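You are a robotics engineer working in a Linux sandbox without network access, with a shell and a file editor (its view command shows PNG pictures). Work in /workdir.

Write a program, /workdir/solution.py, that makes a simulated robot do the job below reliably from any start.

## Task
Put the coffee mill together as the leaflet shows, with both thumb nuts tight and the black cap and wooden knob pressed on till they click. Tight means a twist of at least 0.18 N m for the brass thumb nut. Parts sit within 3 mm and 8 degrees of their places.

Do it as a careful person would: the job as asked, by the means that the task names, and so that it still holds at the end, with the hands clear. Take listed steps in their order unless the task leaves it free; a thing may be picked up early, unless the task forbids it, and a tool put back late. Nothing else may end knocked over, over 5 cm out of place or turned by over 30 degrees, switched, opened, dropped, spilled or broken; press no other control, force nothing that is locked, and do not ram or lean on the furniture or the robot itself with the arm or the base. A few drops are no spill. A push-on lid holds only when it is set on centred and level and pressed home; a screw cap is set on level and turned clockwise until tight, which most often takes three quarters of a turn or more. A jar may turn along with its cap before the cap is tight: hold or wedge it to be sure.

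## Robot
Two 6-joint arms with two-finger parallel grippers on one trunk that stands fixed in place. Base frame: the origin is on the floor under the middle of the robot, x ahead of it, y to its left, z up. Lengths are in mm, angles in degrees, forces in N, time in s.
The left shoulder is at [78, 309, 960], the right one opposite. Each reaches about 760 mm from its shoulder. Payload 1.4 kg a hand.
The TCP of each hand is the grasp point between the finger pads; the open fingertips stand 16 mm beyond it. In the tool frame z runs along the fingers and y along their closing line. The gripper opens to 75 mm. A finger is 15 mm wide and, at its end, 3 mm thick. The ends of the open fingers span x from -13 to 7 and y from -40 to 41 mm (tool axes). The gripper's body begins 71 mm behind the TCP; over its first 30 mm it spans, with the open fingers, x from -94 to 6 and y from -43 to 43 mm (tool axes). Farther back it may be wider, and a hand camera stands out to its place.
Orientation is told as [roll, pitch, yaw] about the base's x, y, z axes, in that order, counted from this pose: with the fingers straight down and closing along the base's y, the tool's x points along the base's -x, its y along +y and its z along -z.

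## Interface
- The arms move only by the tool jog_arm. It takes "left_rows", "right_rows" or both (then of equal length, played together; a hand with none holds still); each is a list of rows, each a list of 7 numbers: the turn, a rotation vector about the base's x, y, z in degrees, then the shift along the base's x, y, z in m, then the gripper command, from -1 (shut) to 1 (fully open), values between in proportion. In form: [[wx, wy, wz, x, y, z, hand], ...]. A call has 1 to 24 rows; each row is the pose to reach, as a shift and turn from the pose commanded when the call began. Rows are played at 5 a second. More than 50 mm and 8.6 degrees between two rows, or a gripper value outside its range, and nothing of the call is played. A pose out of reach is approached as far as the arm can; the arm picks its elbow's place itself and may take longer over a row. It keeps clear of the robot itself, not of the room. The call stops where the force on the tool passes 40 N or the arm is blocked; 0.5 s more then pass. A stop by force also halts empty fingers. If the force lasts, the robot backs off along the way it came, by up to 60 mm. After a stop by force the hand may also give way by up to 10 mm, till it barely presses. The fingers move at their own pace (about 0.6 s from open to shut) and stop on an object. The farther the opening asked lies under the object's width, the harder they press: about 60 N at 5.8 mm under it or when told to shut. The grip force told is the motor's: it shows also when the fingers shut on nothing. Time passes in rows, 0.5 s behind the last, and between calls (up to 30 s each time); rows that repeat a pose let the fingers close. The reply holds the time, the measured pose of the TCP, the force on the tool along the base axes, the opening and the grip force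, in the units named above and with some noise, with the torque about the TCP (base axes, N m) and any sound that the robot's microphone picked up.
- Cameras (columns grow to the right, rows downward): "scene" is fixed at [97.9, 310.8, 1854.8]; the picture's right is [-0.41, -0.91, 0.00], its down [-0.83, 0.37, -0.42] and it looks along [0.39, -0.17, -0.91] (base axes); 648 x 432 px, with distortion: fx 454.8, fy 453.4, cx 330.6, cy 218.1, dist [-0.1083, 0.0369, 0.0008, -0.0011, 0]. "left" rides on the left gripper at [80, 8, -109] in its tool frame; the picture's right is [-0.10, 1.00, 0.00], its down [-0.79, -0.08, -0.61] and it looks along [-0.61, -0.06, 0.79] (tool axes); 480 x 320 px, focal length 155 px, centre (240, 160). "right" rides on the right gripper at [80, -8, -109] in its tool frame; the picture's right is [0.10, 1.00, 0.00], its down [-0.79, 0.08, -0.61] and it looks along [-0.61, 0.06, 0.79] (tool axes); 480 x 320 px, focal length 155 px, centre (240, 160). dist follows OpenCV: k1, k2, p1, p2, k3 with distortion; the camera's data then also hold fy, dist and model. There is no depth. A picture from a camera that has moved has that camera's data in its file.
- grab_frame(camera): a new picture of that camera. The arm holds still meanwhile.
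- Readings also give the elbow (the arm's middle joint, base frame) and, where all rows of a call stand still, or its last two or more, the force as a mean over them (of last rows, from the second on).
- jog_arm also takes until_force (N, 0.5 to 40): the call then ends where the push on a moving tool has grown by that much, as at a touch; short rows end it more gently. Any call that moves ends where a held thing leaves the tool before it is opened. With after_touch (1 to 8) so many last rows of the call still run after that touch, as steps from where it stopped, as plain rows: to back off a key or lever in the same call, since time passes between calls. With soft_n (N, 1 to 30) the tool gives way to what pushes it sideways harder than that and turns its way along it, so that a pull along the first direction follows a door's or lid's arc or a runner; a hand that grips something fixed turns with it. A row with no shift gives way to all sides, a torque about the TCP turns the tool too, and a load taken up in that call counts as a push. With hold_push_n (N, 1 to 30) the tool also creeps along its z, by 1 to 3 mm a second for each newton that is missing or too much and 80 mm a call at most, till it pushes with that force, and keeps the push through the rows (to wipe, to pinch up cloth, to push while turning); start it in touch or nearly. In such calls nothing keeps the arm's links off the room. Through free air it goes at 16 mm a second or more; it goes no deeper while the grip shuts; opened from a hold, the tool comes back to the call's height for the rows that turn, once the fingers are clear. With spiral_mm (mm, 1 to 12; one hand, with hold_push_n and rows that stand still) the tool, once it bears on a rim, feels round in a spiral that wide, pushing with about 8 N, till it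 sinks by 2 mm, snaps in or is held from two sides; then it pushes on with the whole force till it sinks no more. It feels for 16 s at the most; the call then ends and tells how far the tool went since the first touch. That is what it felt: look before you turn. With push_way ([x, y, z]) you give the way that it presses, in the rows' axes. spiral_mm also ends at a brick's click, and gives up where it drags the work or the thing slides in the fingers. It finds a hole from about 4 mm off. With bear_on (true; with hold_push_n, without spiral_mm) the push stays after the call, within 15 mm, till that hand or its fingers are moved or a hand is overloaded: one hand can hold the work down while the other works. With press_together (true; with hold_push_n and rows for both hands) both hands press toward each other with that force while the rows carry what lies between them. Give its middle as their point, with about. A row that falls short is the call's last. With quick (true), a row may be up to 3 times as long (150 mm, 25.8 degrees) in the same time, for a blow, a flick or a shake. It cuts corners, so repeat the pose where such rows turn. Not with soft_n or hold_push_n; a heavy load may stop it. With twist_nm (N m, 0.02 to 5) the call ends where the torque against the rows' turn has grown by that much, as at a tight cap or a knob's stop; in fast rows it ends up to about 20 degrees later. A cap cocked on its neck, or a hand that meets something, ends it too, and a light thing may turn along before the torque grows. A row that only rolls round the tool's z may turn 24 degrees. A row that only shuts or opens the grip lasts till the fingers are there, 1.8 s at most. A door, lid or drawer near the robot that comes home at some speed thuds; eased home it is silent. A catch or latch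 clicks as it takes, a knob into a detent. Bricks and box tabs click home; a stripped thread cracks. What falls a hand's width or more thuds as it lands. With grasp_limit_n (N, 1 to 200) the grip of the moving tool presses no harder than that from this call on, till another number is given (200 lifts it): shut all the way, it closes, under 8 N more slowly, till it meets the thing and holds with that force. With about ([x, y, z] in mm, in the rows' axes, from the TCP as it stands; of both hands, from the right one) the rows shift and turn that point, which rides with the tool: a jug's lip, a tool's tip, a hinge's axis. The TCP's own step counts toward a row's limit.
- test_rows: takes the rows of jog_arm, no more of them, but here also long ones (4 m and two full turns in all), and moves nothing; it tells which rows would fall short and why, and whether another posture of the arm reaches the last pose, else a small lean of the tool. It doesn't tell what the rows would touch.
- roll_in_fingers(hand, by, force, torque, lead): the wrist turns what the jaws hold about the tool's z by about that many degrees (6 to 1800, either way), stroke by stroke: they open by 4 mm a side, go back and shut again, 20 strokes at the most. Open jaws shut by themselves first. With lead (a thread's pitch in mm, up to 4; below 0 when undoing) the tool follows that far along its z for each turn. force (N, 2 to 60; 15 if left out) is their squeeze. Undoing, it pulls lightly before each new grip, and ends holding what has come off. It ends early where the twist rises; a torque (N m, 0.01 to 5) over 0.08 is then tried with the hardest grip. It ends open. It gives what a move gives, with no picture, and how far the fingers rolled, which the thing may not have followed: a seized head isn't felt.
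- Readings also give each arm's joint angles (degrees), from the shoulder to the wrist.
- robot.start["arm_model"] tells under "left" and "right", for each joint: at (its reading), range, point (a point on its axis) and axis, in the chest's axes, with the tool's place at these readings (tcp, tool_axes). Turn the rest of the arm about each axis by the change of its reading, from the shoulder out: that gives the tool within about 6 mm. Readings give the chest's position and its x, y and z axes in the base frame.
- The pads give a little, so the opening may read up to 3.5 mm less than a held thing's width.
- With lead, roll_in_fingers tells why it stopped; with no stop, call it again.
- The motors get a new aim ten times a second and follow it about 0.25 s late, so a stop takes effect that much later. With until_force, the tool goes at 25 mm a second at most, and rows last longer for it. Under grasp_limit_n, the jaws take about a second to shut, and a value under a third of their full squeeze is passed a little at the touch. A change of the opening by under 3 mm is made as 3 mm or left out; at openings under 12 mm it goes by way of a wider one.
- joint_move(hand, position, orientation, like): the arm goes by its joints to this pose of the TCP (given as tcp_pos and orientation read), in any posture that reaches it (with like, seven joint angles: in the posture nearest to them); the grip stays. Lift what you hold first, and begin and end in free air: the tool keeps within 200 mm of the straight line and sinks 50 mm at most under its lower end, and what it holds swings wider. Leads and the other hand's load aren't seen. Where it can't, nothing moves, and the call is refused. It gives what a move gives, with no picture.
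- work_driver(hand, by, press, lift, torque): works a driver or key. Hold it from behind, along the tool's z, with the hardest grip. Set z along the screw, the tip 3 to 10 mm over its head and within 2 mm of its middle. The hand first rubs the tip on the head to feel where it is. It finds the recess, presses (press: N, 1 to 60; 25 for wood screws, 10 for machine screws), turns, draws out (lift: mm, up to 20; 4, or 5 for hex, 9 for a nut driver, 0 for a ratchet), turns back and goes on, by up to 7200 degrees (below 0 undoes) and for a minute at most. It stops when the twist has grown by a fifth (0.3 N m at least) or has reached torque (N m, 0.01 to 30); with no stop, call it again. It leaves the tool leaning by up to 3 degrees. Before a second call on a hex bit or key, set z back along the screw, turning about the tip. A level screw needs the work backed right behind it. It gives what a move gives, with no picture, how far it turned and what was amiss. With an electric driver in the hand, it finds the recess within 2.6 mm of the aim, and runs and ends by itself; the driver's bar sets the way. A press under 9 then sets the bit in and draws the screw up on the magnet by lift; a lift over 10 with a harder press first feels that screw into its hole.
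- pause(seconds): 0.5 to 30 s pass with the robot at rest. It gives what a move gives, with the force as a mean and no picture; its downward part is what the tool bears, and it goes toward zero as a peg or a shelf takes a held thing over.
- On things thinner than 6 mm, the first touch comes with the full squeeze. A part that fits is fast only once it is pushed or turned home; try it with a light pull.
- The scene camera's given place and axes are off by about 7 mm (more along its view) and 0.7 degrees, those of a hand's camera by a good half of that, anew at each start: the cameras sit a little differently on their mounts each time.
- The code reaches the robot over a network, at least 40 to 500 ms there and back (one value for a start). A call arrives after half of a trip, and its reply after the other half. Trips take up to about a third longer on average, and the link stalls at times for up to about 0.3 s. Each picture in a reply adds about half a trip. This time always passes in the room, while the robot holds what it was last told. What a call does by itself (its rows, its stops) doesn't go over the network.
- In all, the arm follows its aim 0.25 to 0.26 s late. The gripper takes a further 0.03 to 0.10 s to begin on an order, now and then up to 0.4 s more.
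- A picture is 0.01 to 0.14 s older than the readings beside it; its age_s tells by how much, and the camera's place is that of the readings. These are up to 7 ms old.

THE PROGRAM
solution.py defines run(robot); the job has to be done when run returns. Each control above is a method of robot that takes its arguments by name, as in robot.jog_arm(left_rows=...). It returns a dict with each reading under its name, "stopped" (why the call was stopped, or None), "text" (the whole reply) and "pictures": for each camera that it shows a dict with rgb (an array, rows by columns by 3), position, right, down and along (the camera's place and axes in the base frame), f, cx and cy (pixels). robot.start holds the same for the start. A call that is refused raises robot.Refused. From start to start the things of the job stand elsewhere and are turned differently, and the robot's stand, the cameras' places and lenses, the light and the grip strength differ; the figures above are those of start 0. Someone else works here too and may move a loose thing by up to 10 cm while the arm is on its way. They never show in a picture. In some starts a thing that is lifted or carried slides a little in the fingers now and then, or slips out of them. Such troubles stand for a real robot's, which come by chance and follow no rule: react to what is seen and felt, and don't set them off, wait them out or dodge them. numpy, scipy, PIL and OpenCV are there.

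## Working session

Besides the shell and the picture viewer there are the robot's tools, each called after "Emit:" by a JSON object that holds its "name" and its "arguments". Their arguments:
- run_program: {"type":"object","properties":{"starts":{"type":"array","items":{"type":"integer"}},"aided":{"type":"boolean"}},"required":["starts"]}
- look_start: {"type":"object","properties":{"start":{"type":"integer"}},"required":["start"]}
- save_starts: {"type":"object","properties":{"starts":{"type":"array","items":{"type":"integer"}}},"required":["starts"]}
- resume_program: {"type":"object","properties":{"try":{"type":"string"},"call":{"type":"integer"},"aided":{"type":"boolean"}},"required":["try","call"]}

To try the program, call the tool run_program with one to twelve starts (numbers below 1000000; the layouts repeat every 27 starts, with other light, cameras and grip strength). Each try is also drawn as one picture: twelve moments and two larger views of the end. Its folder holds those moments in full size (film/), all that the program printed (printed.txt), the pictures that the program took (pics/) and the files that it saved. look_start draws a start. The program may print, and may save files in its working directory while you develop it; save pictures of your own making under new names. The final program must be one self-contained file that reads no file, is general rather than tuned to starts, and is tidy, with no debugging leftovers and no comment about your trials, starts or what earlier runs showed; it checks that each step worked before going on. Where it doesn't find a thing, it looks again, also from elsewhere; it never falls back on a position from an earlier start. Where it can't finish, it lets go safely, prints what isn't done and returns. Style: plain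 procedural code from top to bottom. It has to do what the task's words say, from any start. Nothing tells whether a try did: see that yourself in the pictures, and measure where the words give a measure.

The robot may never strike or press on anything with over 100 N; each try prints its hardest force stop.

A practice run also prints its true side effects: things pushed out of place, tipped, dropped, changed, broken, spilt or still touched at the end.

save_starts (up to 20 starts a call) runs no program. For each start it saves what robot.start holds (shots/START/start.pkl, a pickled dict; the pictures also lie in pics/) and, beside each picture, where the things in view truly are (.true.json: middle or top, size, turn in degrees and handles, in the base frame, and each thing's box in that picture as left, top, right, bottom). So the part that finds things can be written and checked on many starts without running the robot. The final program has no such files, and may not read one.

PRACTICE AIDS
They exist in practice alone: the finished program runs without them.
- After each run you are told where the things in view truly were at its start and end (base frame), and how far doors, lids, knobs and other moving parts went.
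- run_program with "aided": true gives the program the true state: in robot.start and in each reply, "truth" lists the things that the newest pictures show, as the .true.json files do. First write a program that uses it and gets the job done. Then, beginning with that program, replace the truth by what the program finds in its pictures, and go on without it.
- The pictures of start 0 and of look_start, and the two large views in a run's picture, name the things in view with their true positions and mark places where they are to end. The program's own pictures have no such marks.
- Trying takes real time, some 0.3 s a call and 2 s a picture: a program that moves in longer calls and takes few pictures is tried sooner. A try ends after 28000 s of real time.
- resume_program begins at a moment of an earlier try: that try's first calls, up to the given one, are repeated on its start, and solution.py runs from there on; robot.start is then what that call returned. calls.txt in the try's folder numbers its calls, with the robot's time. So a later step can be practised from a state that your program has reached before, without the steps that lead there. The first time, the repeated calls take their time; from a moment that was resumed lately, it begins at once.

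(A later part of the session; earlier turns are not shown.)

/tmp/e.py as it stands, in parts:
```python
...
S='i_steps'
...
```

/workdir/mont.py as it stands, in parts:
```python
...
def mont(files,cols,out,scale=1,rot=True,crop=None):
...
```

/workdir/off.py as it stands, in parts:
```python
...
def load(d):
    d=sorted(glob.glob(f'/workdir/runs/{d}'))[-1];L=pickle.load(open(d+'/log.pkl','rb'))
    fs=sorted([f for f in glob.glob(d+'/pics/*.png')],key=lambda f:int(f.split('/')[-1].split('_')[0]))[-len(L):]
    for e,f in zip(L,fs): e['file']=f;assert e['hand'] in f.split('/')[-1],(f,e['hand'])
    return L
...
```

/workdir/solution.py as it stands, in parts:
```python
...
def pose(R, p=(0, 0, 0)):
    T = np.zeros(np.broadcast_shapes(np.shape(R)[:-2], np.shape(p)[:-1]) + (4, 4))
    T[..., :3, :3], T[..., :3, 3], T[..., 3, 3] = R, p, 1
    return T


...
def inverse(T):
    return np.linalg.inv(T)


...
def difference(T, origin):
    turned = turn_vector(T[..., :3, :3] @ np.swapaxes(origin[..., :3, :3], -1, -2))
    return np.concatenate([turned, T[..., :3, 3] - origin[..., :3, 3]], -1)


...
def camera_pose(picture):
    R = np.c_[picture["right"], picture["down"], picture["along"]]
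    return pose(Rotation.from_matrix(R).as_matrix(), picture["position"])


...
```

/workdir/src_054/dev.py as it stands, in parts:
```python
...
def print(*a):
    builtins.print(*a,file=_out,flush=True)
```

```bash
cd /workdir && sed -n 1900,2270p solution.py
```

```text
    """Whether a catch was heard since the last part left the table."""
    return "snap" in world.heard or "click" in world.heard


def bear_down(hand, point):
    """Press a point of the tool down harder and harder, partly going along as things give, till there is a sound."""
    arm, start, heard = world.arm[hand], tool(hand), world.heard
    for force in range(5, 33, 3):
        plumb = motor_angles(hand, raised(start, tool(hand)[2, 3] - start[2, 3]))
        try:
            play(hand, [command_for(hand, (arm.q + plumb) / 2) + strain(hand, arm.q, -force * UP, point)] * 5)
        except Trouble:
            break
        if world.heard != heard or np.linalg.norm(difference(tool(hand), start)[3:]) > 45:
            break
    for share in (0.6, 0.4, 0):
        play(hand, np.linspace(arm.command, share * arm.command + (1 - share) * at_rest(hand), 4))


def easiest_path(paths, opening, ignore=()):
    """The hand, and the one of the paths along which it passes most easily."""
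    merit = np.array([ease(hand, paths, opening, ignore) for hand in HANDS])
    k, best = np.unravel_index(merit.argmax(), merit.shape)
    if merit.max() <= 0:
        raise Trouble("the fingers cannot get there")
    return HANDS[k], paths[best]


def directions(tilts, rolls):
    azimuth, tilt, roll = grid(range(-90, 91, 10), tilts, rolls).T
    return (pointing(azimuth, tilt) @ about(2, roll))[:, None]


# ---------------------------------------------------------------- the steps

NUT_PITCH, NUT_TWIST = 1.0, 0.27


def clear_away(name):
    """While the mill is bare, move a part that lies in the drawer's way or would be hard to get at later."""
    part = world.things[name]
    if distance_to(world.drawer_lane, points_of(part)).min() < 8 or shut_in_later(part):
        move_away(part)


def start_drawer(drawer):
    """Line the drawer's nose up over the ledge, feel it into the slot and slide it half way in."""
    hand, _ = fetch(drawer, stations("drawer"))
    inside, *_, above = stations("drawer")
    travel(hand, above @ inverse(world.arm[hand].load[1]))
    look_on(hand, on_body(-65, 0, 35)[:3, 3], difference(inside, above)[3:])
    T, nose, aside = measure(hand), [39.5, 0, 12], 0
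    for _ in range(6):
        carry_to(hand, T, on_body(-101, 0, 15), 4)
        T = line_up(hand, measure(hand), on_body(-92, 0, 14.5), nose, np.array([1.5, 2, 1.8, 2, 0.9, 1.6]))
        entered = on_body(-75, aside, 10.5) @ inverse(T) @ tool(hand)
        dip(hand, apply(T, nose)[2] - apply(inside, nose)[2])
        sink(hand, entered, 4, inside[:3, :3] @ about(1, 90), nose)
        T = measure(hand)
        if apply(inverse(inside), T[:3, 3])[0] > -32:
            for goal in (on_body(-62, 0, 11), raised(inside, -1)):
                carry_to(hand, T, goal, 4)
                T = measure(hand)
            drawer.entered = True
            return let_go(hand)
        aside = 0.7 * (aside - np.clip(apply(inverse(inside) @ T, nose)[1], -3, 3))
    carry_to(hand, T, on_body(-104, 0, 12), 4)
    raise Trouble("the drawer does not go in")


def drawer_gap(drawer, seat):
    """How far the drawer stands out of its seat, by its outline and its pull's in both hands' pictures."""
    views, gaps = [anchor(look(hand)) for hand in HANDS], np.arange(-2, 56)
    poses = seat @ pose(about(1, -5 * (gaps > 37)), np.outer(gaps, [-1, 0, 0]))
    aside = shift(grid([0], (-0.7, 0, 0.7), (-0.7, 0, 0.7)))
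    scores = np.array([sweep(views, thing("drawer", "drawer", T), aside, None).max()
                       + sweep(views, thing("drawer", "pull", T @ PULL), aside).max() for T in poses])
    drawer.T = poses[scores.argmax()]
    if scores.max() < 0.6:
        drawer.state = "lost"
        raise Trouble("the drawer is not seen at its place")
    return gaps[scores.argmax()]


def push_drawer(drawer, seat):
    """Push the drawer home by its pull, at least twice as it may catch, with the other hand looking on."""
    points = apply(on_body(-65, 0, 31), [(0, 0, 0), (-64, 0, -8), (-68, 0, 40), (-20, 0, -2), (-42, 0, -5)])
    hand, path = easiest_path(pose(directions(range(0, 66, 8), range(-90, 91, 30)), points) @ shift(-TIP), 0, ["drawer"])
    park(OTHER[hand])
    world.arm[hand].opening = 0
    travel(hand, path[2])
    view = anchor(look(hand))
    end, start = view.expected @ inverse(view.T) @ path[:2]
    glide(hand, start, 4)
    watch(OTHER[hand], points[0], points[1], 1.3 * (points[0] - points[1]), steepest=60)
    for beyond in (0, 4, 10, 18):
        glide(hand, shift(beyond * seat[:3, 0]) @ end, 4)
        glide(hand, start, 4)
        if beyond and drawer_gap(drawer, seat) < 2:
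            return
    raise Trouble("the drawer is not home")


def enter(hand, T, mouth, tolerance):
    """Get the held part into, or onto, what it meets at the mouth."""
    for _ in range(5):
        T = aim(hand, T, mouth, tolerance)
        inside = raised(nearest(hand, mouth, T), -5) @ inverse(T) @ tool(hand)
        dip(hand, T[2, 3] - mouth[2, 3] + 3)
        sink(hand, inside)
        T = measure(hand)
        *aside, depth = mouth[:3, 3] - T[:3, 3]
        if depth > 2 and np.hypot(*aside) < tolerance + 4:
            return T
        dip(hand, -max(depth + 3, 2))
        T = measure(hand)
    raise Trouble(f"the {world.arm[hand].load[0].name} does not go on")


def find_flats(hand, T, mouth, tolerance):
    """Turn the held part to and fro on top of the spindle's hexagon till it drops on."""
    arm = world.arm[hand]
    for push in (3, 3, 4, 5):
        T = aim(hand, T, mouth, tolerance)
        resting = nearest(hand, raised(mouth, -1), T)
        poses = resting @ pose(about(2, np.arange(-60, 61, 1.5))) @ inverse(T) @ tool(hand)
        room = np.minimum(joint_room(hand, poses), clearance(hand, poses, arm.width, ignore=["spindle"]))
        first = max(range(41), key=lambda k: min(room[k:k + 41].min(), 12) + room[k:k + 41].mean() / 100)
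        order = np.r_[40:first:-1, first:first + 41]
        dip(hand, T[2, 3] - resting[2, 3])
        for piece in np.array_split(order, len(order) // 5):
            follow(hand, poses[piece], rest=0, push=push)
            if (drop := poses[0, 2, 3] - tool(hand)[2, 3]) > 3:
                break
        back = np.linspace(piece[-1], 40, abs(piece[-1] - 40) // 2 + 2).round().astype(int)
        follow(hand, raised(poses[back], -drop), push=1.5)
        T = measure(hand)
        if T[2, 3] < mouth[2, 3] - 2:
            return T
    raise Trouble(f"the {arm.load[0].name} does not go onto the hexagon")


def set_on(part):
    """Fetch a part, or take it where it hangs, and bring it down to its seat with the other hand looking on."""
    mouths, release = STEPS[part.name].mouths, STEPS[part.name].release
    top = mouths[0][0] + 22
    hand, goal = fetch(part, stations(part.name))
    arm, seat = world.arm[hand], raised(goal, -release)
    if not part.entered:
        travel(hand, raised(seat, top) @ inverse(arm.load[1]))
    look_on(hand, raised(seat, (release + top) / 2)[:3, 3], (release - top) * UP)
    T = measure(hand)
    seat = nearest(hand, seat, T, 180)
    for k, (height, tolerance) in enumerate(mouths):
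        if T[2, 3] > seat[2, 3] + height - 2:
            T = lower(hand, T, raised(seat, height + 8))
            T = (find_flats if k and part.kind in ("dial", "crank") else enter)(hand, T, raised(seat, height), tolerance)
        part.entered = True
    T = lower(hand, T, raised(seat, release + 1))
    sink(hand, raised(nearest(hand, seat, T), release - 0.5) @ inverse(T) @ tool(hand), 4)
    T = measure(hand)
    if T[2, 3] > seat[2, 3] + release + 5:
        raise Trouble(f"the {part.name} does not go down")
    if part.kind == "cap":
        bear_down(hand, arm.load[1][:3, 3])
    let_go(hand)


def inspect(part, seat):
    """Find how a part that was set on the mill sits, and tell whether it is home."""
    views = [view for view in (anchor(look(hand)) for hand in HANDS) if view.score > 0.3]
    if not views:
        raise Trouble("the mill is not seen")
    reach = max(part.T[2, 3] - seat[2, 3], 0) / 2
    sway = max(seat[2, 3] - TABLE - 110, 0) / 25
    if STEPS[part.name].guide:
        follow_stack(views)
    if part.kind == "knob":
        seat = world.things["crank"].T @ shift([CRANK_ARM, 0, 5])
    part.T = pose((part.T if part.kind == "crank" else seat)[:3, :3], raised(seat, reach)[:3, 3])
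    search(views, part, firmness(3, np.array([2, 2, 20])), (1 + sway, 1 + sway, reach + 3), 1)
    if part.score < (0.3 if part.T[2, 3] > seat[2, 3] - 2 else 0.45):
        part.state = "lost"
        raise Trouble(f"the {part.name} is not seen at its place")
    *aside, height = difference(part.T, seat)[3:]
    if part.kind == "knob":  # It sways with the crank, so its click tells more than its height.
        return max(height, *np.abs(aside)) < 5 and abs(difference(world.things["crank"].T, seat_of("crank"))[2]) < 4
    return height < 2.2 and np.hypot(*aside) < 2.2 + sway and lean(inverse(seat) @ part.T) < 6


def press(part, seat, opening):
    """Press a part toward its seat with the fingertips, so far apart."""
    top = part.shape.edges[:, 2].max() + part.T[2, 3] - seat[2, 3]
    standing = [name for name in STEPS if world.things[name].state in ("fitted", "placed")]
    paths = pose(directions(range(5, 46, 5), [0]), apply(seat, np.outer([top + 6, top + 35], UP))) @ shift(-TOE)
    hand, (low, high) = easiest_path(paths, 0, standing)
    park(OTHER[hand])
    world.arm[hand].opening = 60
    travel(hand, high)
    view = anchor(look(hand))
    low, high = view.expected @ inverse(view.T) @ [low, high]
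    glide(hand, raised(low, 2), 5)
    settle(hand, low, TOE)
    set_fingers(hand, opening)
    dip(hand, 7)
    bear_down(hand, TOE)
    glide(hand, low, 3)
    set_fingers(hand, 60)
    glide(hand, high)


def pinch_knob(knob):
    """Press the knob home between the fingers, one of them under the crank; then set the crank straight."""
    crank = world.things["crank"]
    middle = [CRANK_ARM, 0, apply(inverse(crank.T) @ knob.T, [0, 0, 39])[2] / 2]
    paths = pose(directions([90], (-90, 90)), apply(crank.T, middle)) @ shift(-PAD - np.outer([0, 20, 45], UP))
    hand, path = easiest_path(paths, 75, ["knob"])
    park(OTHER[hand])
    world.arm[hand].opening = 75
    travel(hand, path[2])
    for back in (25, 0, 0):
        view = anchor(look(hand))
        place = view.expected @ inverse(view.T) @ crank.T
        R = turn(np.degrees(np.cross(UP, place[:3, 2]))) @ path[0, :3, :3]
        goal = pose(R, apply(place, middle)) @ shift(-PAD - back * UP)
        if np.abs(difference(goal, tool(hand))).max() > 6:
            glide(hand, goal, 4)
        settle(hand, goal)
    set_fingers(hand, 0, 50)
    amiss = difference(seat_of("crank"), crank.T)
    arc = nudged(place, np.outer(np.linspace(0, 1, 16), amiss)) @ inverse(place) @ tool(hand)
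    if abs(amiss[2]) > 4:
        follow(hand, arc)
    settle(hand, arc[-1])
    crank.T, knob.T = seat_of("crank"), seat_of("crank") @ inverse(crank.T) @ knob.T
    set_fingers(hand, 75)
    glide(hand, arc[-1] @ shift(-50 * UP), 4)
    watch(hand, middle_of(crank), tool(OTHER[hand])[:3, 3], steepest=70)


def best_stroke(nut):
    """The hand and its poses, in the nut's frame, for the longest easy turn of the nut clockwise."""
    azimuths, best = np.arange(130, -131, -5), (0,)
    for hand, tilt in product(HANDS, TILTS[1:-1]):
        poses = pose(pointing(azimuths, tilt), [0, 0, 16]) @ shift(-PAD)
        merit = ease(hand, raised(shift(nut.T[:3, 3]), np.array([-4, 30])) @ poses[:, None], 45, [nut.name])
        for first, count in product(range(len(poses) - 19), range(5, 20)):
            worth = count * min(merit[first:first + count].min(), 0.7) + merit[first:first + count].mean()
            best = max(best, (worth, hand, poses[first:first + count]), key=lambda option: option[0])
    return best[1:]


def tighten(nut, seat):
    """Run the nut down by strokes, in short steps near its seat, till the twist has grown enough."""
    hand, stroke = best_stroke(nut)
    park(OTHER[hand])
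    world.arm[hand].opening, twists = 45, [0.1]
    travel(hand, shift(nut.T[:3, 3] + 30 * UP) @ stroke[0])
    glide(hand, shift(nut.T[:3, 3]) @ stroke[0])
    for count in range(700 // len(stroke)):
        if count % 3 == 0:
            view = anchor(look(hand))
            if search([view], nut, firmness(0.1, np.array([0.2, 0.2, 5])), (0, 0, 3), 0.5) < 0.3:
                raise Trouble("the nut is not on its stud")
            height = nut.T[2, 3] - seat[2, 3]
            axis = shift(apply(view.expected @ inverse(view.T), seat[:3, 3] + height * UP))
        settle(hand, axis @ stroke[0], gauge=np.eye(6) / 2.5)
        set_fingers(hand, 0, 28)
        path = axis @ pose(about(2, -np.arange(4, 5 * len(stroke) - 4, 4))) @ inverse(axis) @ tool(hand)
        height -= NUT_PITCH * 4 * len(path) / 360
        for piece in np.array_split(path, 1 if height > 0.5 else len(path)):
            follow(hand, piece, rest=0, push=2)
            twists.append(world.reply[hand + "_wrist_torque"][2])
            if min(twists[-1], twists[-2] + 0.15) - np.median(twists) > NUT_TWIST:
                return let_go(hand)
        set_fingers(hand, 45)
        follow(hand, axis @ stroke[::-1], rest=1)
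    raise Trouble("the nut does not get tight")


# ---------------------------------------------------------------- the job

TRIES = 9


def free_hands():
    """Put down whatever is still held, and open the fingers."""
    for hand, arm in world.arm.items():
        part = arm.load and arm.load[0]
        if part and arm.width > 1 and not part.entered:
            glide(hand, raised(tool(hand), 20))
            put_down(hand)
        elif part or arm.opening == 0:
            let_go(hand)
            if part and not part.entered:
                part.state = "lost"


def find_lost():
    for lost in [item for item in world.things.values() if item.state == "lost"]:
        try:
            look_for_parts([], world.things.pop(lost.name))
            examine(world.things[lost.name], 14)
        finally:
            lost.state = "placed" if lost.entered else "lost"
            world.things.setdefault(lost.name, lost)
            world.room.pop("unknown", None)


def install(name):
    """Take a part from wherever it is to its seat and make sure that it is home."""
    part, seat = world.things[name], seat_of(name)
    if part.state == "loose":
        (start_drawer if name == "drawer" else set_on)(part)
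    if name == "drawer":
        push_drawer(part, seat)
    elif part.kind == "nut":
        inspect(part, seat)
        tighten(part, seat)
    elif not is_home(part, seat):
        if name in ("ring", "bush"):
            press(part, seat, 44 if name == "ring" else 17)
        else:
            (pinch_knob if name == "knob" else set_on)(part)
        if not is_home(part, seat):
            raise Trouble(f"the {name} is not home yet")
    part.state = "fitted"


def is_home(part, seat):
    return inspect(part, seat) and (clicked() or part.kind not in ("cap", "knob"))


def persist(action, *arguments):
    """Try an action again and again, each time from free hands and with all parts found."""
    for tries_left in range(TRIES, -1, -1):
        try:
            free_hands()
            find_lost()
            return action(*arguments)
        except (Trouble, world.robot.Refused) as trouble:
            print(f"Trouble: {trouble}")
            if not tries_left:
                raise
            if not isinstance(trouble, Trouble):
                hold_still()


def assemble():
    for name in list(STEPS)[1:]:
        persist(clear_away, name)
    for name in STEPS:
        persist(install, name)


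def run(robot):
    start_up(robot)
    try:
        survey()
        assemble()
    except (Trouble, robot.Refused) as trouble:
        print(f"Giving up: {trouble}")
    for action, *arguments in [(free_hands,), (free_hands,), (park, "left"), (park, "right")]:
        with suppress(Trouble, robot.Refused):
            action(*arguments)
    undone = [name for name in STEPS if name not in world.things or world.things[name].state != "fitted"]
    print("Not fitted: " + ", ".join(undone) if undone else "The mill is put together.")
```

```bash
cd /workdir && cat mont.py && ls runs/054_start228/pics | grep png | tail -75 | tr '\n' ' '; echo; ls runs/054_start232/pics | grep png | tail -6 | tr '\n' ' '; python - <<'E'
import glob
from mont import mont
f=sorted(glob.glob('runs/054_start232/pics/*.png'))[-4:]
mont(f,2,'v/a.png',1.5)
E
```

```text
import sys,cv2,numpy as np,glob
def mont(files,cols,out,scale=1,rot=True,crop=None):
    ims=[]
    for f in files:
        m=cv2.imread(f) if isinstance(f,str) else f
        if crop: m=m[crop[1]:crop[3],crop[0]:crop[2]]
        if rot: m=m[::-1,::-1]
        m=cv2.resize(m,None,fx=scale,fy=scale,interpolation=cv2.INTER_CUBIC)
        if isinstance(f,str): cv2.putText(m,f.split('/')[-1][:-4],(3,14),0,0.5,(0,255,255))
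        ims.append(m)
    H=max(m.shape[0] for m in ims);W=max(m.shape[1] for m in ims)
    ims=[cv2.copyMakeBorder(m,0,H-m.shape[0],0,W-m.shape[1],0) for m in ims]
    while len(ims)%cols: ims.append(ims[0]*0)
    cv2.imwrite(out,np.vstack([np.hstack(ims[i:i+cols]) for i in range(0,len(ims),cols)]))
def zoom(rgb,box,s,grid=20,flip=True):
    x0,y0,x1,y1=box
    m=np.ascontiguousarray((rgb[::-1,::-1,::-1] if flip else rgb[:,:,::-1])[y0:y1,x0:x1])
    m=(255*(m/255.)**0.7).astype(np.uint8)
    m=cv2.resize(m,None,fx=s,fy=s,interpolation=cv2.INTER_CUBIC)
    if grid:
        for x in range(-(-x0//grid)*grid,x1,grid): cv2.line(m,(int((x-x0)*s),0),(int((x-x0)*s),8),(0,255,255));cv2.putText(m,str(x),(int((x-x0)*s)-10,20),0,0.4,(0,255,255))
        for y in range(-(-y0//grid)*grid,y1,grid): cv2.line(m,(0,int((y-y0)*s)),(8,int((y-y0)*s)),(0,255,255));cv2.putText(m,str(y),(10,int((y-y0)*s)+4),0,0.4,(0,255,255))
    return m
402_right.png 403_left.png 407_right.png 408_left.png 411_right.png 412_left.png 414_right.png 415_left.png 417_right.png 418_left.png 423_left.png 424_right.png 428_right.png 430_right.png 432_right.png 443_right.png 447_left.png 450_right.png 451_left.png 453_right.png 454_left.png 461_right.png 462_left.png 468_right.png 469_left.png 475_right.png 476_left.png 478_right.png 479_left.png 480_right.png 481_left.png 485_left.png 486_right.png 495_left.png 512_left.png 529_left.png 547_left.png 565_left.png 583_left.png 600_left.png 617_left.png 634_left.png 650_left.png 667_left.png 712_left.png 771_left.png 786_right.png 788_right.png 790_right.png 795_right.png 798_left.png 800_right.png 801_left.png 803_right.png 804_left.png 806_right.png 807_left.png 809_right.png 810_left.png 814_right.png 815_left.png 817_right.png 818_left.png 820_right.png 821_left.png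 825_left.png 826_right.png 830_right.png 847_right.png 864_right.png 880_right.png 897_right.png 915_right.png 933_right.png 971_right.png 
910_right.png 927_right.png 943_right.png 960_right.png 977_right.png 994_right.png 
```

View /workdir/v/a.png

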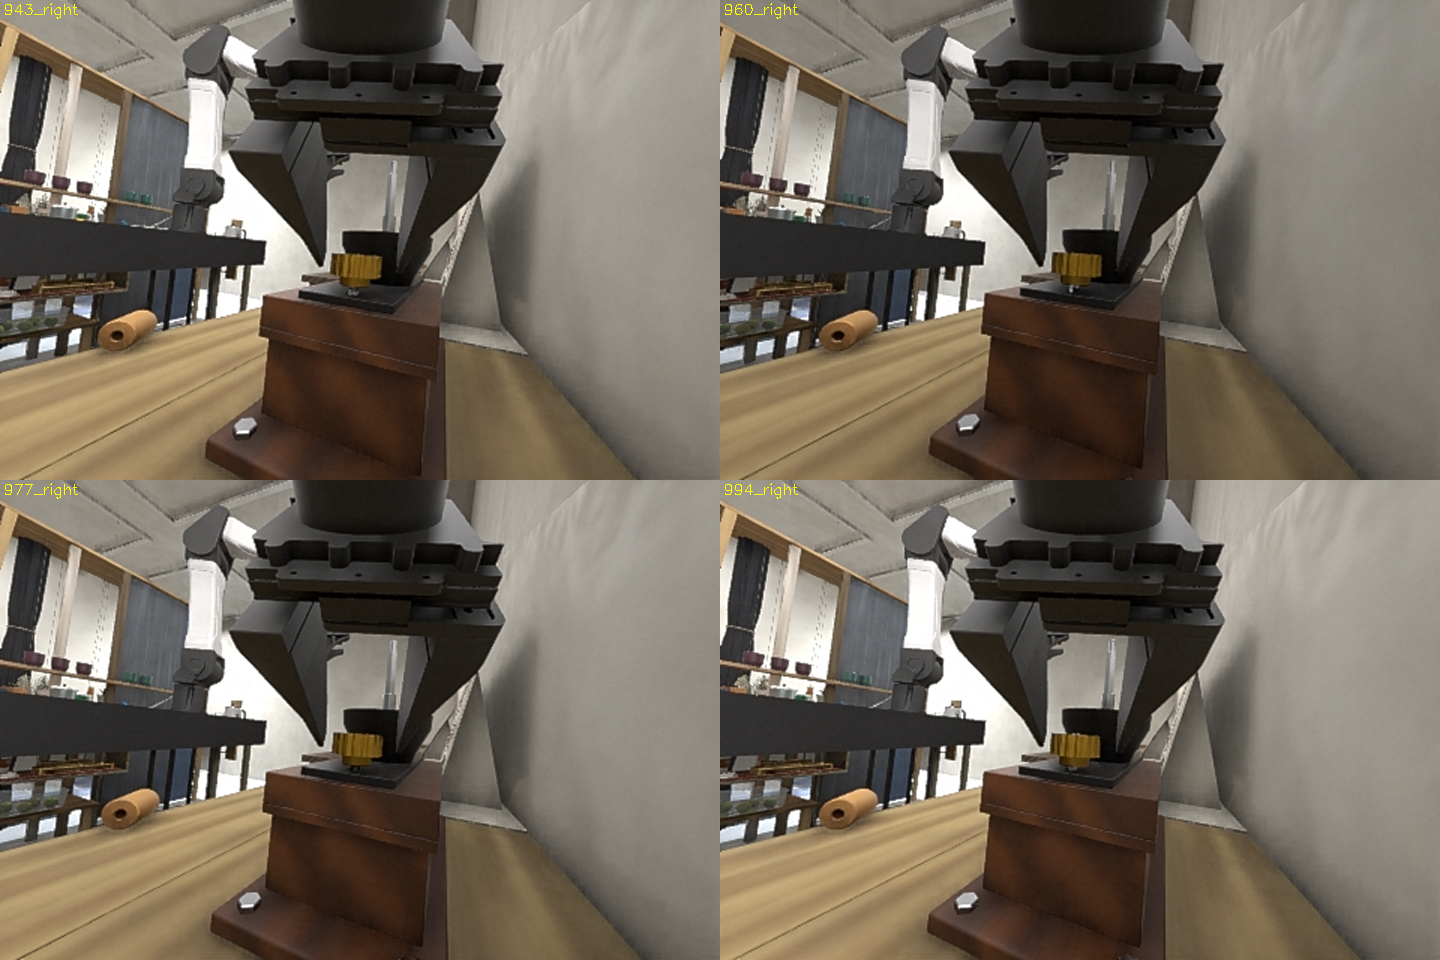

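```bash
cd /workdir && cat >> mont.py <<'E'
def pics(run):
    import os
    return sorted(glob.glob(f'runs/{run}/pics/*.png'),key=lambda f:int(os.path.basename(f).split('_')[0]))
E
python - <<'E'
from mont import *
mont(pics('054_start232')[-2:],2,'v/a.png',1.5)
f=pics('054_start228')
print([x.split('/')[-1][:-4] for x in f[-90:]])
E
tail -n 260 runs/054_start228/calls.txt | cut -c1-150 | head -30
```

```text
['1335_right', '1338_left', '1339_right', '1344_left', '1345_right', '1350_left', '1351_right', '1358_left', '1359_right', '1361_left', '1362_right', '1367_left', '1368_right', '1370_left', '1371_right', '1378_left', '1379_right', '1381_left', '1382_right', '1386_left', '1387_right', '1391_left', '1393_left', '1395_left', '1400_left', '1403_right', '1405_left', '1406_right', '1408_left', '1409_right', '1413_left', '1414_right', '1419_left', '1420_right', '1422_left', '1423_right', '1425_left', '1426_right', '1430_left', '1431_right', '1432_left', '1434_left', '1436_left', '1439_left', '1441_right', '1443_right', '1445_right', '1448_right', '1450_left', '1452_left', '1454_left', '1456_left', '1458_right', '1460_right', '1462_right', '1464_right', '1466_left', '1468_left', '1470_left', '1472_left', '1474_right', '1476_right', '1478_right', '1480_right', '1482_left', '1484_left', '1487_left', '1489_left', '1493_right', '1495_right', '1497_right', '1499_right', '1501_left', '1502_right', '1503_left', '1506_left', '1508_left', '1510_left', '1513_right', '1515_right', '1517_right', '1520_right', '1524_left', '1526_left', '1528_left', '1530_left', '1532_left', '1535_left', '1537_left', '1539_left']
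1216 1808.6 s jog_arm
1217 1808.6 s grab_frame
1218 1808.8 s grab_frame
1219 1811.3 s jog_arm
1220 1811.4 s grab_frame
1221 1811.5 s grab_frame
1222 1811.8 s grab_frame
1223 1811.9 s grab_frame
1224 1812.9 s jog_arm
1225 1814.5 s jog_arm
1226 1816.7 s jog_arm
1227 1816.7 s grab_frame
1228 1816.9 s grab_frame
1229 1821.5 s jog_arm
1230 1825.5 s jog_arm
1231 1825.5 s grab_frame
1232 1828.2 s jog_arm
1233 1828.2 s grab_frame
1234 1830.1 s jog_arm
1235 1830.1 s grab_frame
1236 1831.2 s jog_arm
1237 1832.2 s jog_arm
1238 1833.1 s jog_arm
1239 1834.1 s jog_arm
1240 1835.1 s jog_arm
1241 1836.5 s jog_arm
1242 1838.5 s jog_arm
1243 1838.5 s grab_frame
1244 1842.4 s jog_arm
1245 1843.9 s jog_arm
```

View /workdir/v/a.png

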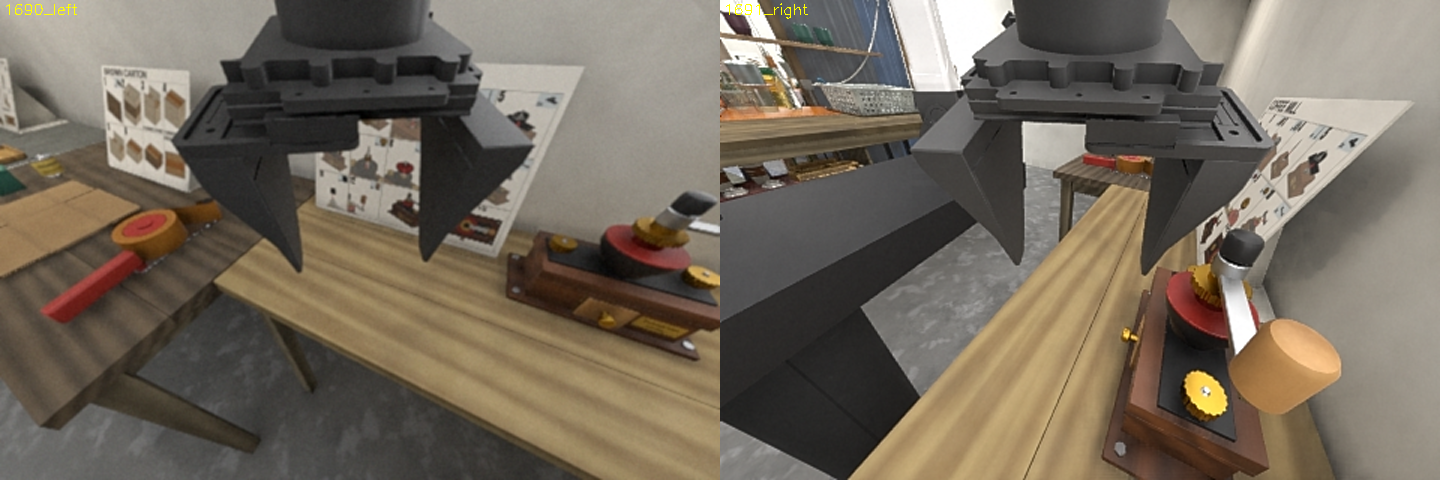

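```bash
cd /workdir && python - <<'E'
from mont import *
f=pics('054_start228')
n=lambda x:int(x.split('/')[-1].split('_')[0])
g=[x for x in f if 1386<=n(x)<=1431]
mont(g,4,'v/a.png',1.3,crop=(90,20,390,240))
g=[x for x in f if 1432<=n(x)]
mont(g[::3],4,'v/b.png',0.8)
E
cat re200.py
```

```text
from off import *
import json
d='runs/052_start200/pics/'
fs=sorted(glob.glob(d+'*.png'),key=lambda f:int(f.split('/')[-1].split('_')[0]))
F={int(f.split('/')[-1].split('_')[0]):f for f in fs}
def lk(n,width=None):
    f=F[n];h='left' if 'left' in f else 'right'
    p=json.load(open(f[:-3]+'json'));p['rgb']=cv2.imread(f)[:,:,::-1].copy();world.robot.pic=p
    a=world.arm[h];a.q=joints(h,camera_pose(p)@inverse(a.told_mount));a.slack=np.zeros(6)
    if width is not None: a.width=width
    import off
    v=off._look(h);v.rgb=p['rgb'];LOG.append({});v.i=len(LOG)-1;return v
if __name__=='__main__':
    P(layout(11) or layout(119), world.things['body'].T[:3,3])
    B=world.things['body'].T
    for h in HANDS: world.arm[h].cal=CAL_MEAN;world.arm[h].mount=world.arm[h].told_mount
    V=[]
    for h,ns in (('left',(7,10,12)),('right',(16,19,21))):
        vs=[lk(n,w) for n,w in zip(ns,(75,30,60))];calibrate_mount(h,vs,(75,30,60))
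        vs=[lk(n,w) for n,w in zip(ns,(75,30,60))]
        px = project(vs[1], grid(np.arange(330, 560, 12), np.arange(-300, 400, 12), [TABLE]))
        world.arm[h].table_tone = np.median(sample(vs[1].tone, px[sample(vs[1].mask, px) == 0]), 0)
        keep=world.things;world.things={}
        for v in vs:
            for o in grid((0,-30,30),(0,-30,30),[0]):
                sight_body(v,shift(o)@B,30)
                if v.body and v.body.score>0.45: break
            P(h,v.body and v.body.score)
        world.things=keep
        V+=vs
    world.things={k:world.things[k] for k in('body','leaflet')}
    calibrate_arms(V)
    for n in [27,29,33,36,39,41,44,48,56,62,64,67,69,72,76,81]:
        V.append(lk(n));sight_body(V[-1],world.things['body'].T,12);calibrate_arms(V);P(n,V[-1].body and round(V[-1].body.score,2),end='; ')
    P(world.things['body'].T[:3,3]);find_furniture(V)
    pickle.dump(snapshot(),open('v/w200.pkl','wb'))
```

View /workdir/v/a.png

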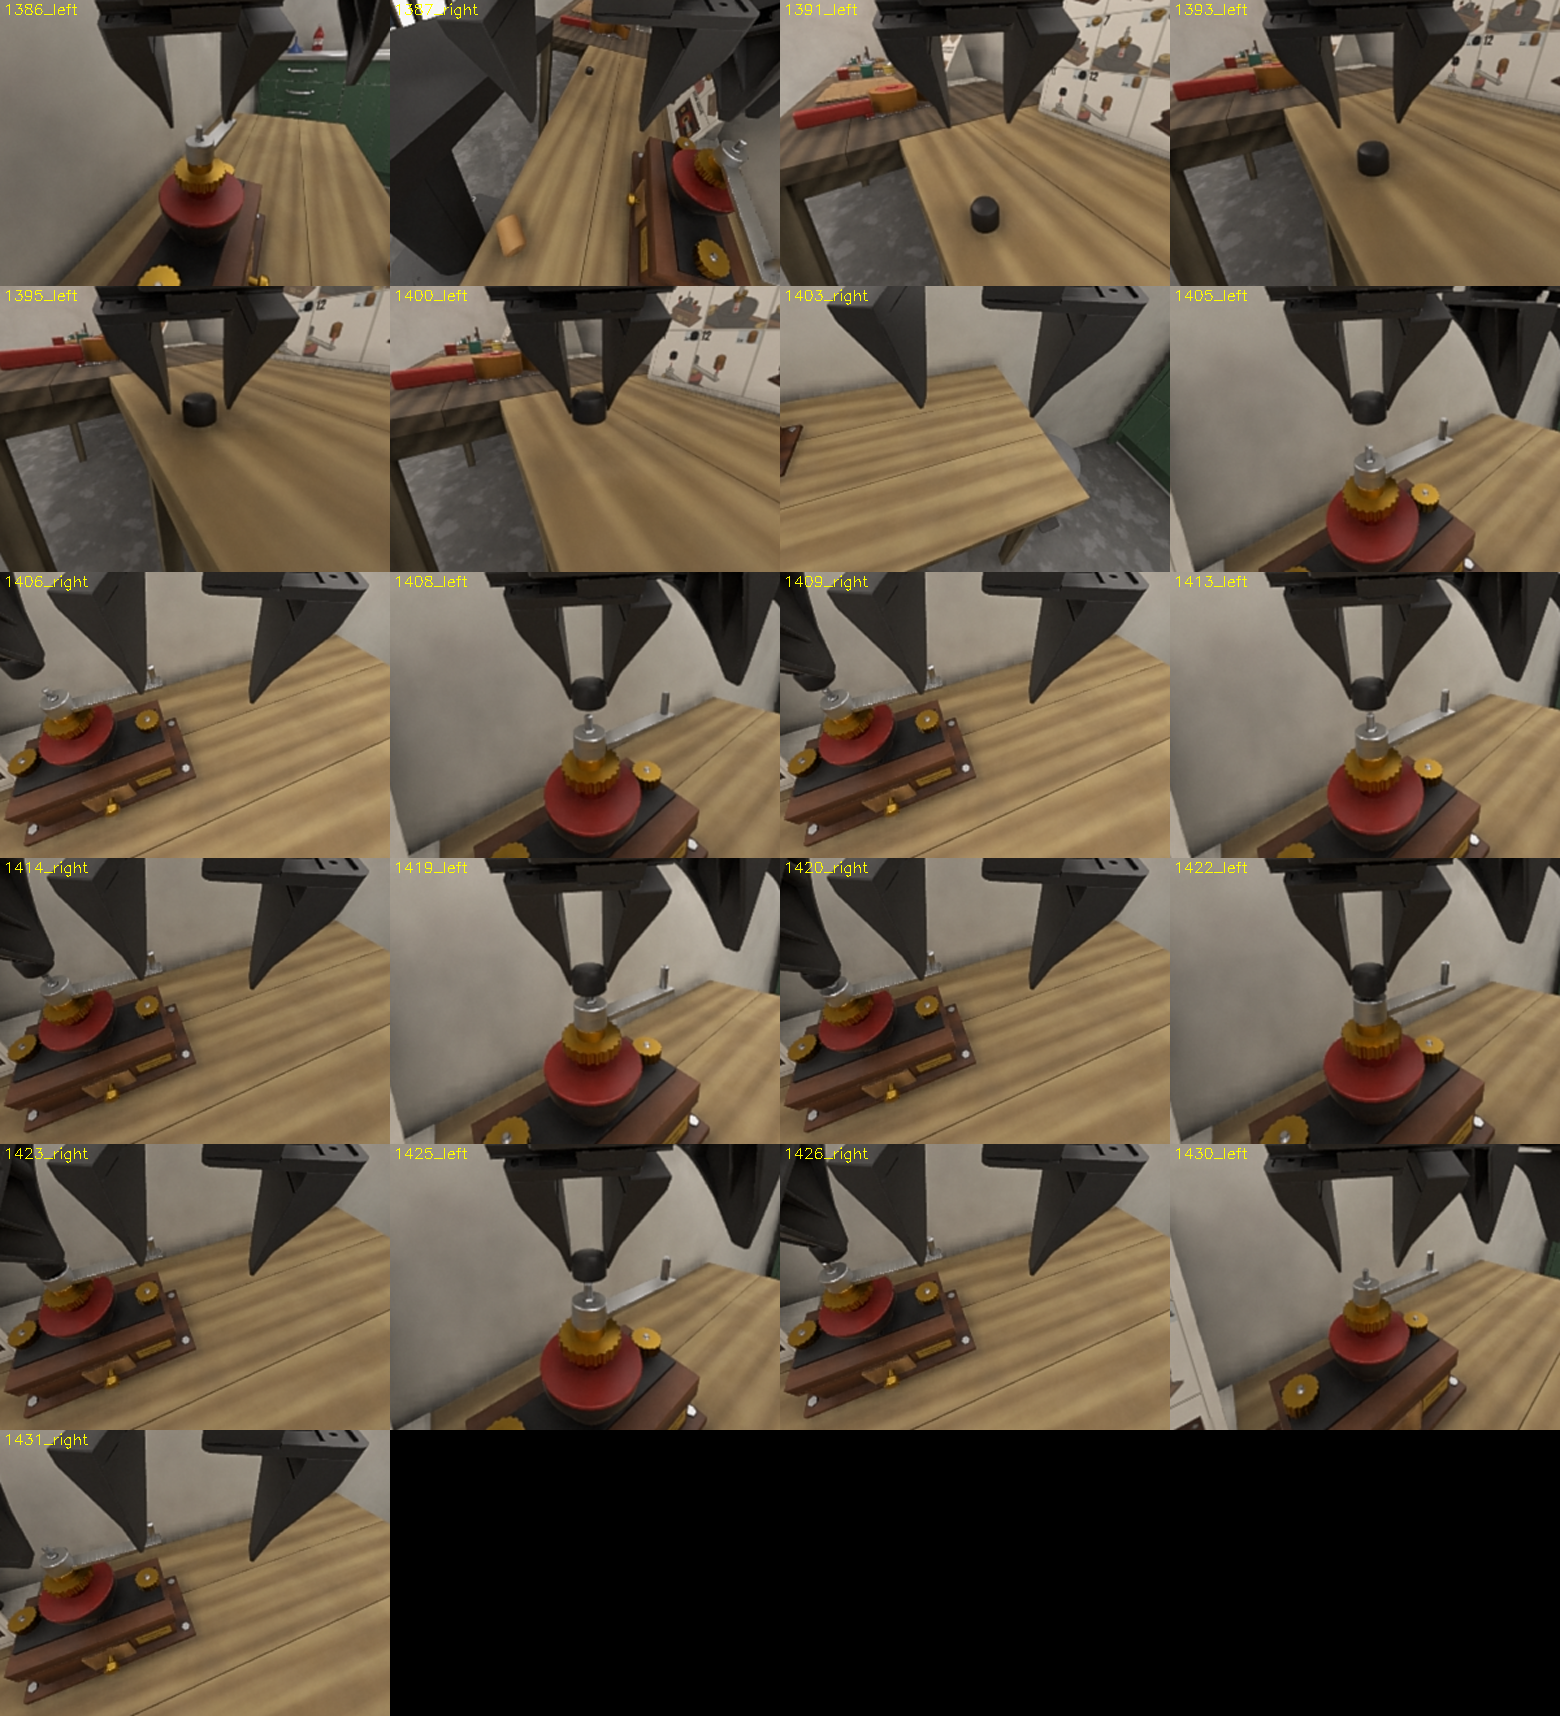

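View /workdir/v/b.png

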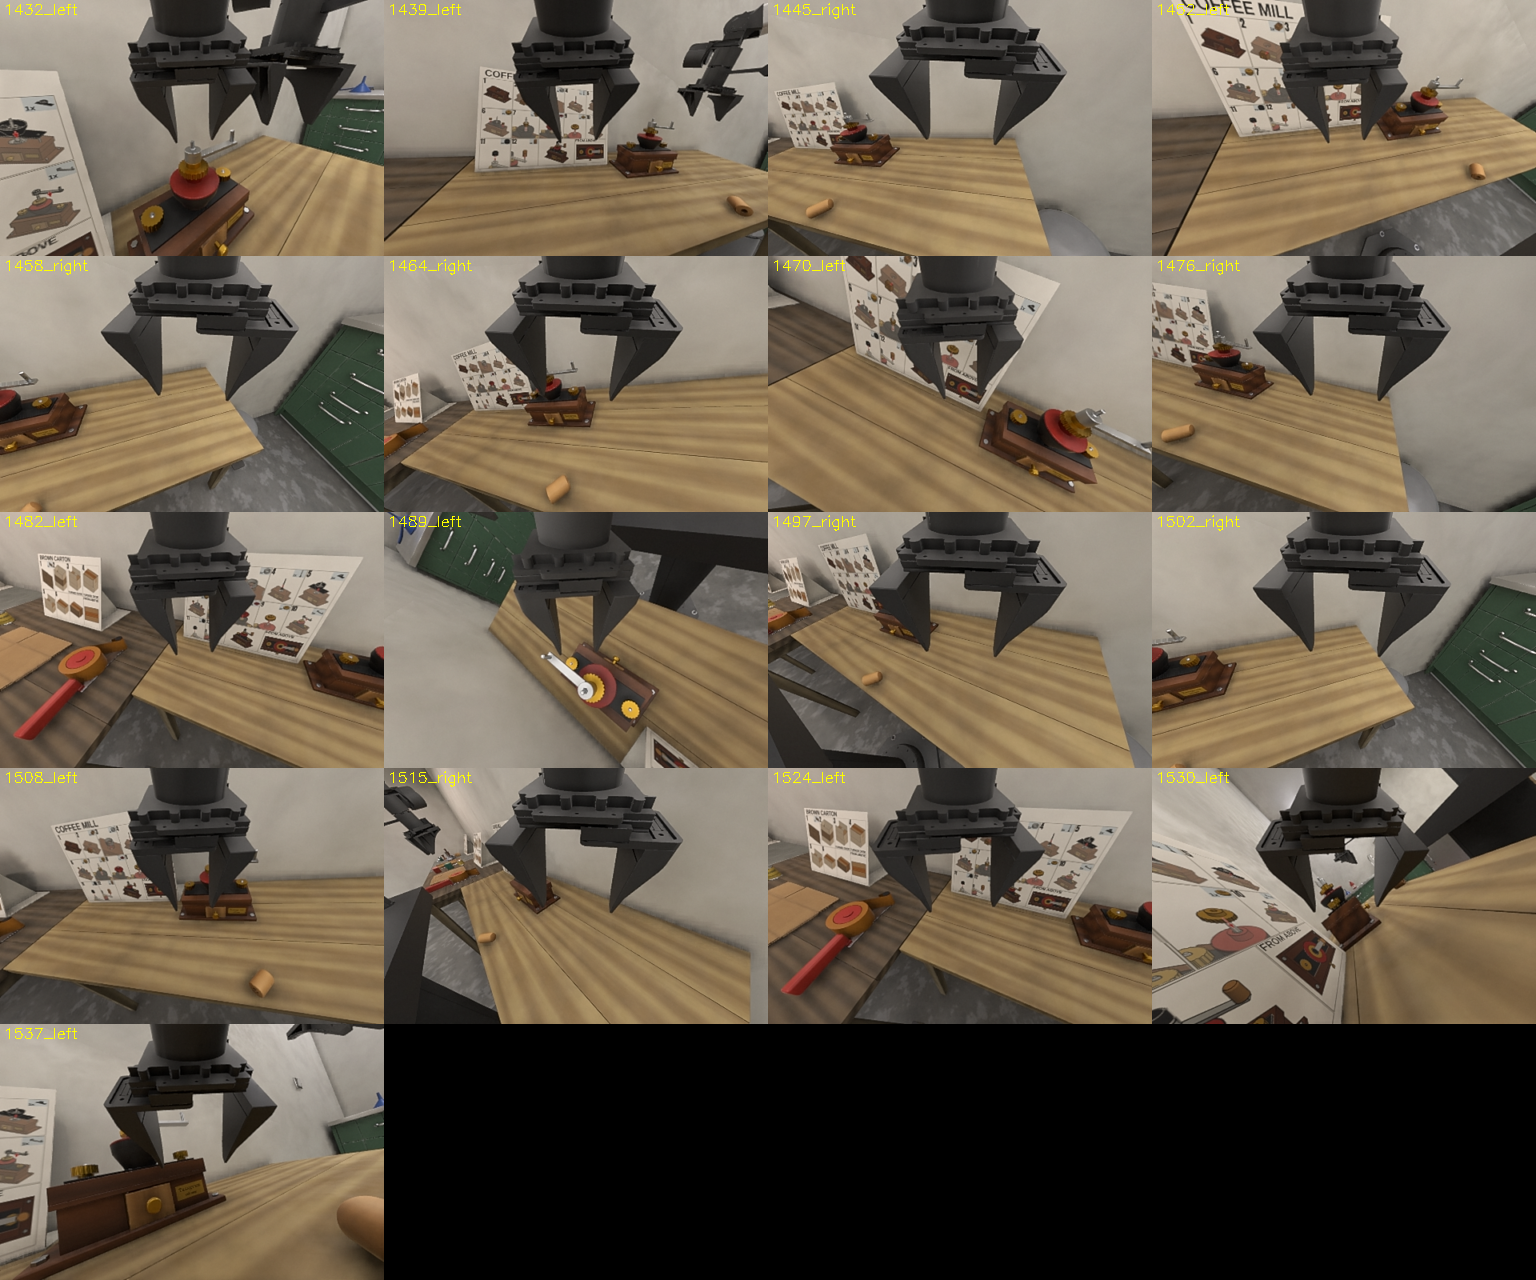

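```bash
cd /workdir && cat off.py | head -80; python - <<'E'
import json,numpy as np
from mont import pics
from scipy.spatial.transform import Rotation as R
f=pics('054_start228')
n=lambda x:int(x.split('/')[-1].split('_')[0])
import solution as S
mount=S.pose(R.from_matrix(np.c_[[-0.10,1,0],[-0.79,-0.08,-0.61],[-0.61,-0.06,0.79]]).as_matrix(),[80,8,-109])
T0=None
for x in f:
    if 1400<=n(x)<=1431 and 'left' in x:
        p=json.load(open(x[:-3]+'json'));T=S.camera_pose(p)@S.inverse(mount)
        T0=T if n(x)==1405 else T0
        if T0 is not None: print(n(x),T[:3,3].round(1),S.difference(T,T0).round(1))
E
grep -n "" runs/054_start228/calls.txt | sed -n 1335,1372p
```

```text
# offline helpers: exec the library, replay logged pictures
import glob,pickle,sys,time
for f in sorted(glob.glob('/workdir/src/[a-k]_*.py')): exec(compile(open(f).read(),f,'exec'))
exec(compile(open('/workdir/src/dev.py').read(),'/workdir/src/dev.py','exec'))
from mont import mont,zoom
class Fake:
    class Refused(Exception): pass
    n=0;truth=None
    def grab_frame(s,camera): return {'pictures':{camera:s.pic}}
world.robot=Fake()
def load(d):
    d=sorted(glob.glob(f'/workdir/runs/{d}'))[-1];L=pickle.load(open(d+'/log.pkl','rb'))
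    fs=sorted([f for f in glob.glob(d+'/pics/*.png')],key=lambda f:int(f.split('/')[-1].split('_')[0]))[-len(L):]
    for e,f in zip(L,fs): e['file']=f;assert e['hand'] in f.split('/')[-1],(f,e['hand'])
    return L
def replay(e,keep=False):
    if keep:
        for h in HANDS:
            for k in('q','slack','width','opening'): setattr(world.arm[h],k,getattr(e['w']['arm'][h],k))
    else: restore(e['w'])
    if 'rgb' not in e['pic']: e['pic']['rgb']=cv2.imread(e['file'])[:,:,::-1].copy()
    world.robot.pic=e['pic'];v=_look(e['hand']);v.rgb=e['pic']['rgb'];return v
def draw(v,items,s=3,box=None,col=(0,255,0),among=None,around=None,pad=25):
    m=cv2.resize((255*(v.rgb[:,:,::-1]/255.)**0.7).astype(np.uint8),None,fx=s,fy=s,interpolation=cv2.INTER_CUBIC)
    for k,it in enumerate(items):
        for p in visible_edges(v,it,among).pixels:
            cv2.circle(m,tuple(int(x) for x in((p+0.5)*s-0.5).round()),0 if s<4 else 1,[col,(255,0,255),(255,255,0),(0,0,255)][k%4],-1)
    if around is not None:
        c=project(v,np.asarray(around,float));c=np.clip(c,pad,np.array(v.rgb.shape[1::-1])-pad).astype(int);box=(c[0]-pad,c[1]-pad,c[0]+pad,c[1]+pad)
    if box: m=m[box[1]*s:box[3]*s,box[0]*s:box[2]*s]
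    return np.ascontiguousarray(m)

from dims import NAMES
def truth_pose(t):
    n=NAMES[t['name']];R=about(2,float(t['yaw']));c=np.array([*t['centre'][:2],t['foot_top_z'][0]])
    if n=='crank': c=c-R@[45,0,0]
    if n=='drawer': R=R@about(2,90.);c=c+R@[12.8,0,0]
    if n=='knob' and t['tilt']>45: R=R@about(1,-90.);c=c+[0,0,14]-R@[0,0,20]
    return pose(R,c)
def survey_of(d):
    L=load(d);w,V0,tr=pickle.load(open(f'v/s_{d}.pkl','rb'));restore(w);V=[replay(e,True) for e in L[:len(V0)]]
    for v,v0 in zip(V,V0): v.body=v0.body
    return V,[thing(NAMES[t['name']]+str(k),NAMES[t['name']],truth_pose(t)) for k,t in enumerate(tr) if t['name'] in NAMES]
def show(d,ks,s=4,pad=45,cols=4,extra=('body',),raw=False):
    L=load(d) if isinstance(d,str) else d;ims=[]
    for k in ks:
        e=L[k];v=replay(e);v.T=e.get('T',v.T)
        it=e.get('items') or [t for t in world.things.values() if t.state=='held']
        c=apply(it[0].T,it[0].shape.middle*[1,1,.3]) if it else tool(e['hand'])[:3,3]
        for t in it: world.things[t.name]=t
        m=draw(v,[] if raw else it+[t for t in world.things.values() if t.name in extra or t.state=='fitted'],s,around=c,pad=pad)[::-1,::-1].copy()
        cv2.putText(m,f"{k} n{e['n']} {e['by'][-1]}",(3,14),0,.5,(0,255,255));ims.append(m)
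    mont(ims,cols,'/workdir/v/a.png',rot=False)

P=builtins.print
def why(hand,end):
    arm,start=world.arm[hand],tool(hand);opening=max(arm.opening,arm.width);ends=np.array([start,end])
    at=clearance(hand,ends,opening,arm.load);P('ends',at,joint_room(hand,ends),joints(hand,ends))
    for inward,height in product((0,50,110),(0,900,980,1060)):
        vias=[]
        for T in ends:
            out=(T[:3,3]-SHOULDER[hand])*[1,1,0];back=np.clip(np.linalg.norm(out)-280,0,inward)
            vias.append(shift(max(height-T[2,3],0)*UP-back*unit(out))@T)
        path=np.concatenate([straight(start,vias[0]),swing(hand,*vias),straight(vias[1],end)])
        fe=np.linalg.norm(path[:,None,:3,3]-ends[:,:3,3],axis=2);need=np.minimum((at-2+0.12*fe).min(1),22)
        c=clearance(hand,path,opening,arm.load);k=np.argmin(c-need);ce,r=balls(hand,path[k],opening,arm.load)
        g={n:(distance_to(t,ce)-r) for n,t in {**world.things,**world.room}.items() if getattr(t,'state','')!='held'};g['table']=ce[:,2]-TABLE-r
        n=min(g,key=lambda n:g[n].min());jr=joint_room(hand,path)
        P(inward,height,'room %.0f at %d'%(jr.min(),jr.argmin()),'k',k,len(path),'c %.0f need %.0f'%(c[k],need[k]),n,'%.0f'%g[n].min(),g[n].argmin(),len(r))

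import os
def layout(k):
    for f in sorted(glob.glob(f'/workdir/runs/*_start{k}/w_survey.pkl'))[::-1]+sorted(glob.glob(f'/workdir/v/s_*_start{k}.pkl'))[::-1]:
        w=pickle.load(open(f,'rb'))
        restore(w if isinstance(w,dict) else w[0]);world.heard=''
        world.drawer_lane=block(world.things['body'].T,-165,-50,-42,42,0,60)
        world.table.T=world.things['body'].T@shift([4,5,0]);world.room['wall']=block(world.table.T,146,300,-900,900,0,700)
        if not isinstance(w,dict) and len(world.things)<5:
            for t in w[2]:
                if t['name'] in NAMES and NAMES[t['name']]!='body':
1405 [494.5  -5.  971.7] [0. 0. 0. 0. 0. 0.]
1408 [496.5  -3.9 957.2] [ -0.4  -0.8   0.4   2.    1.1 -14.4]
1413 [496.5  -3.7 956.2] [  0.3  -1.1  -0.9   2.    1.3 -15.4]
1419 [495.1  -2.2 943.5] [ -0.8  -1.6  -0.9   0.7   2.7 -28.1]
1422 [495.8  -4.  938.7] [ -1.3  -2.8  -0.9   1.4   1.  -33. ]
1425 [503.3  -9.6 947.5] [  0.3   1.   -1.1   8.9  -4.6 -24.2]
1430 [468.5  12.7 956.9] [  0.4   1.   -1.4 -25.9  17.7 -14.7]
1335:1335 1952.1 s jog_arm
1336:1336 1952.2 s grab_frame
1337:1337 1957.2 s jog_arm
1338:1338 1958.6 s jog_arm
1339:1339 1958.6 s grab_frame
1340:1340 1963.3 s jog_arm
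1341:1341 1963.3 s grab_frame
1342:1342 1963.5 s grab_frame
1343:1343 1966.0 s jog_arm
1344:1344 1966.0 s grab_frame
1345:1345 1966.2 s grab_frame
1346:1346 1967.5 s jog_arm
1347:1347 1968.4 s jog_arm
1348:1348 1969.4 s jog_arm
1349:1349 1969.5 s grab_frame
1350:1350 1969.6 s grab_frame
1351:1351 1972.5 s jog_arm
1352:1352 1974.8 s jog_arm
1353:1353 1977.2 s jog_arm
1354:1354 1979.8 s jog_arm
1355:1355 1979.9 s grab_frame
1356:1356 1980.0 s grab_frame
1357:1357 1981.9 s jog_arm
1358:1358 1981.9 s grab_frame
1359:1359 1982.1 s grab_frame
1360:1360 1985.0 s jog_arm
1361:1361 1985.1 s grab_frame
1362:1362 1985.2 s grab_frame
1363:1363 1986.5 s jog_arm
1364:1364 1987.8 s jog_arm
1365:1365 1990.0 s jog_arm
1366:1366 1990.0 s grab_frame
1367:1367 1990.3 s grab_frame
1368:1368 1990.7 s grab_frame
1369:1369 1994.1 s jog_arm
1370:1370 1994.2 s grab_frame
1371:1371 1997.6 s jog_arm
1372:1372 1997.7 s grab_frame
```

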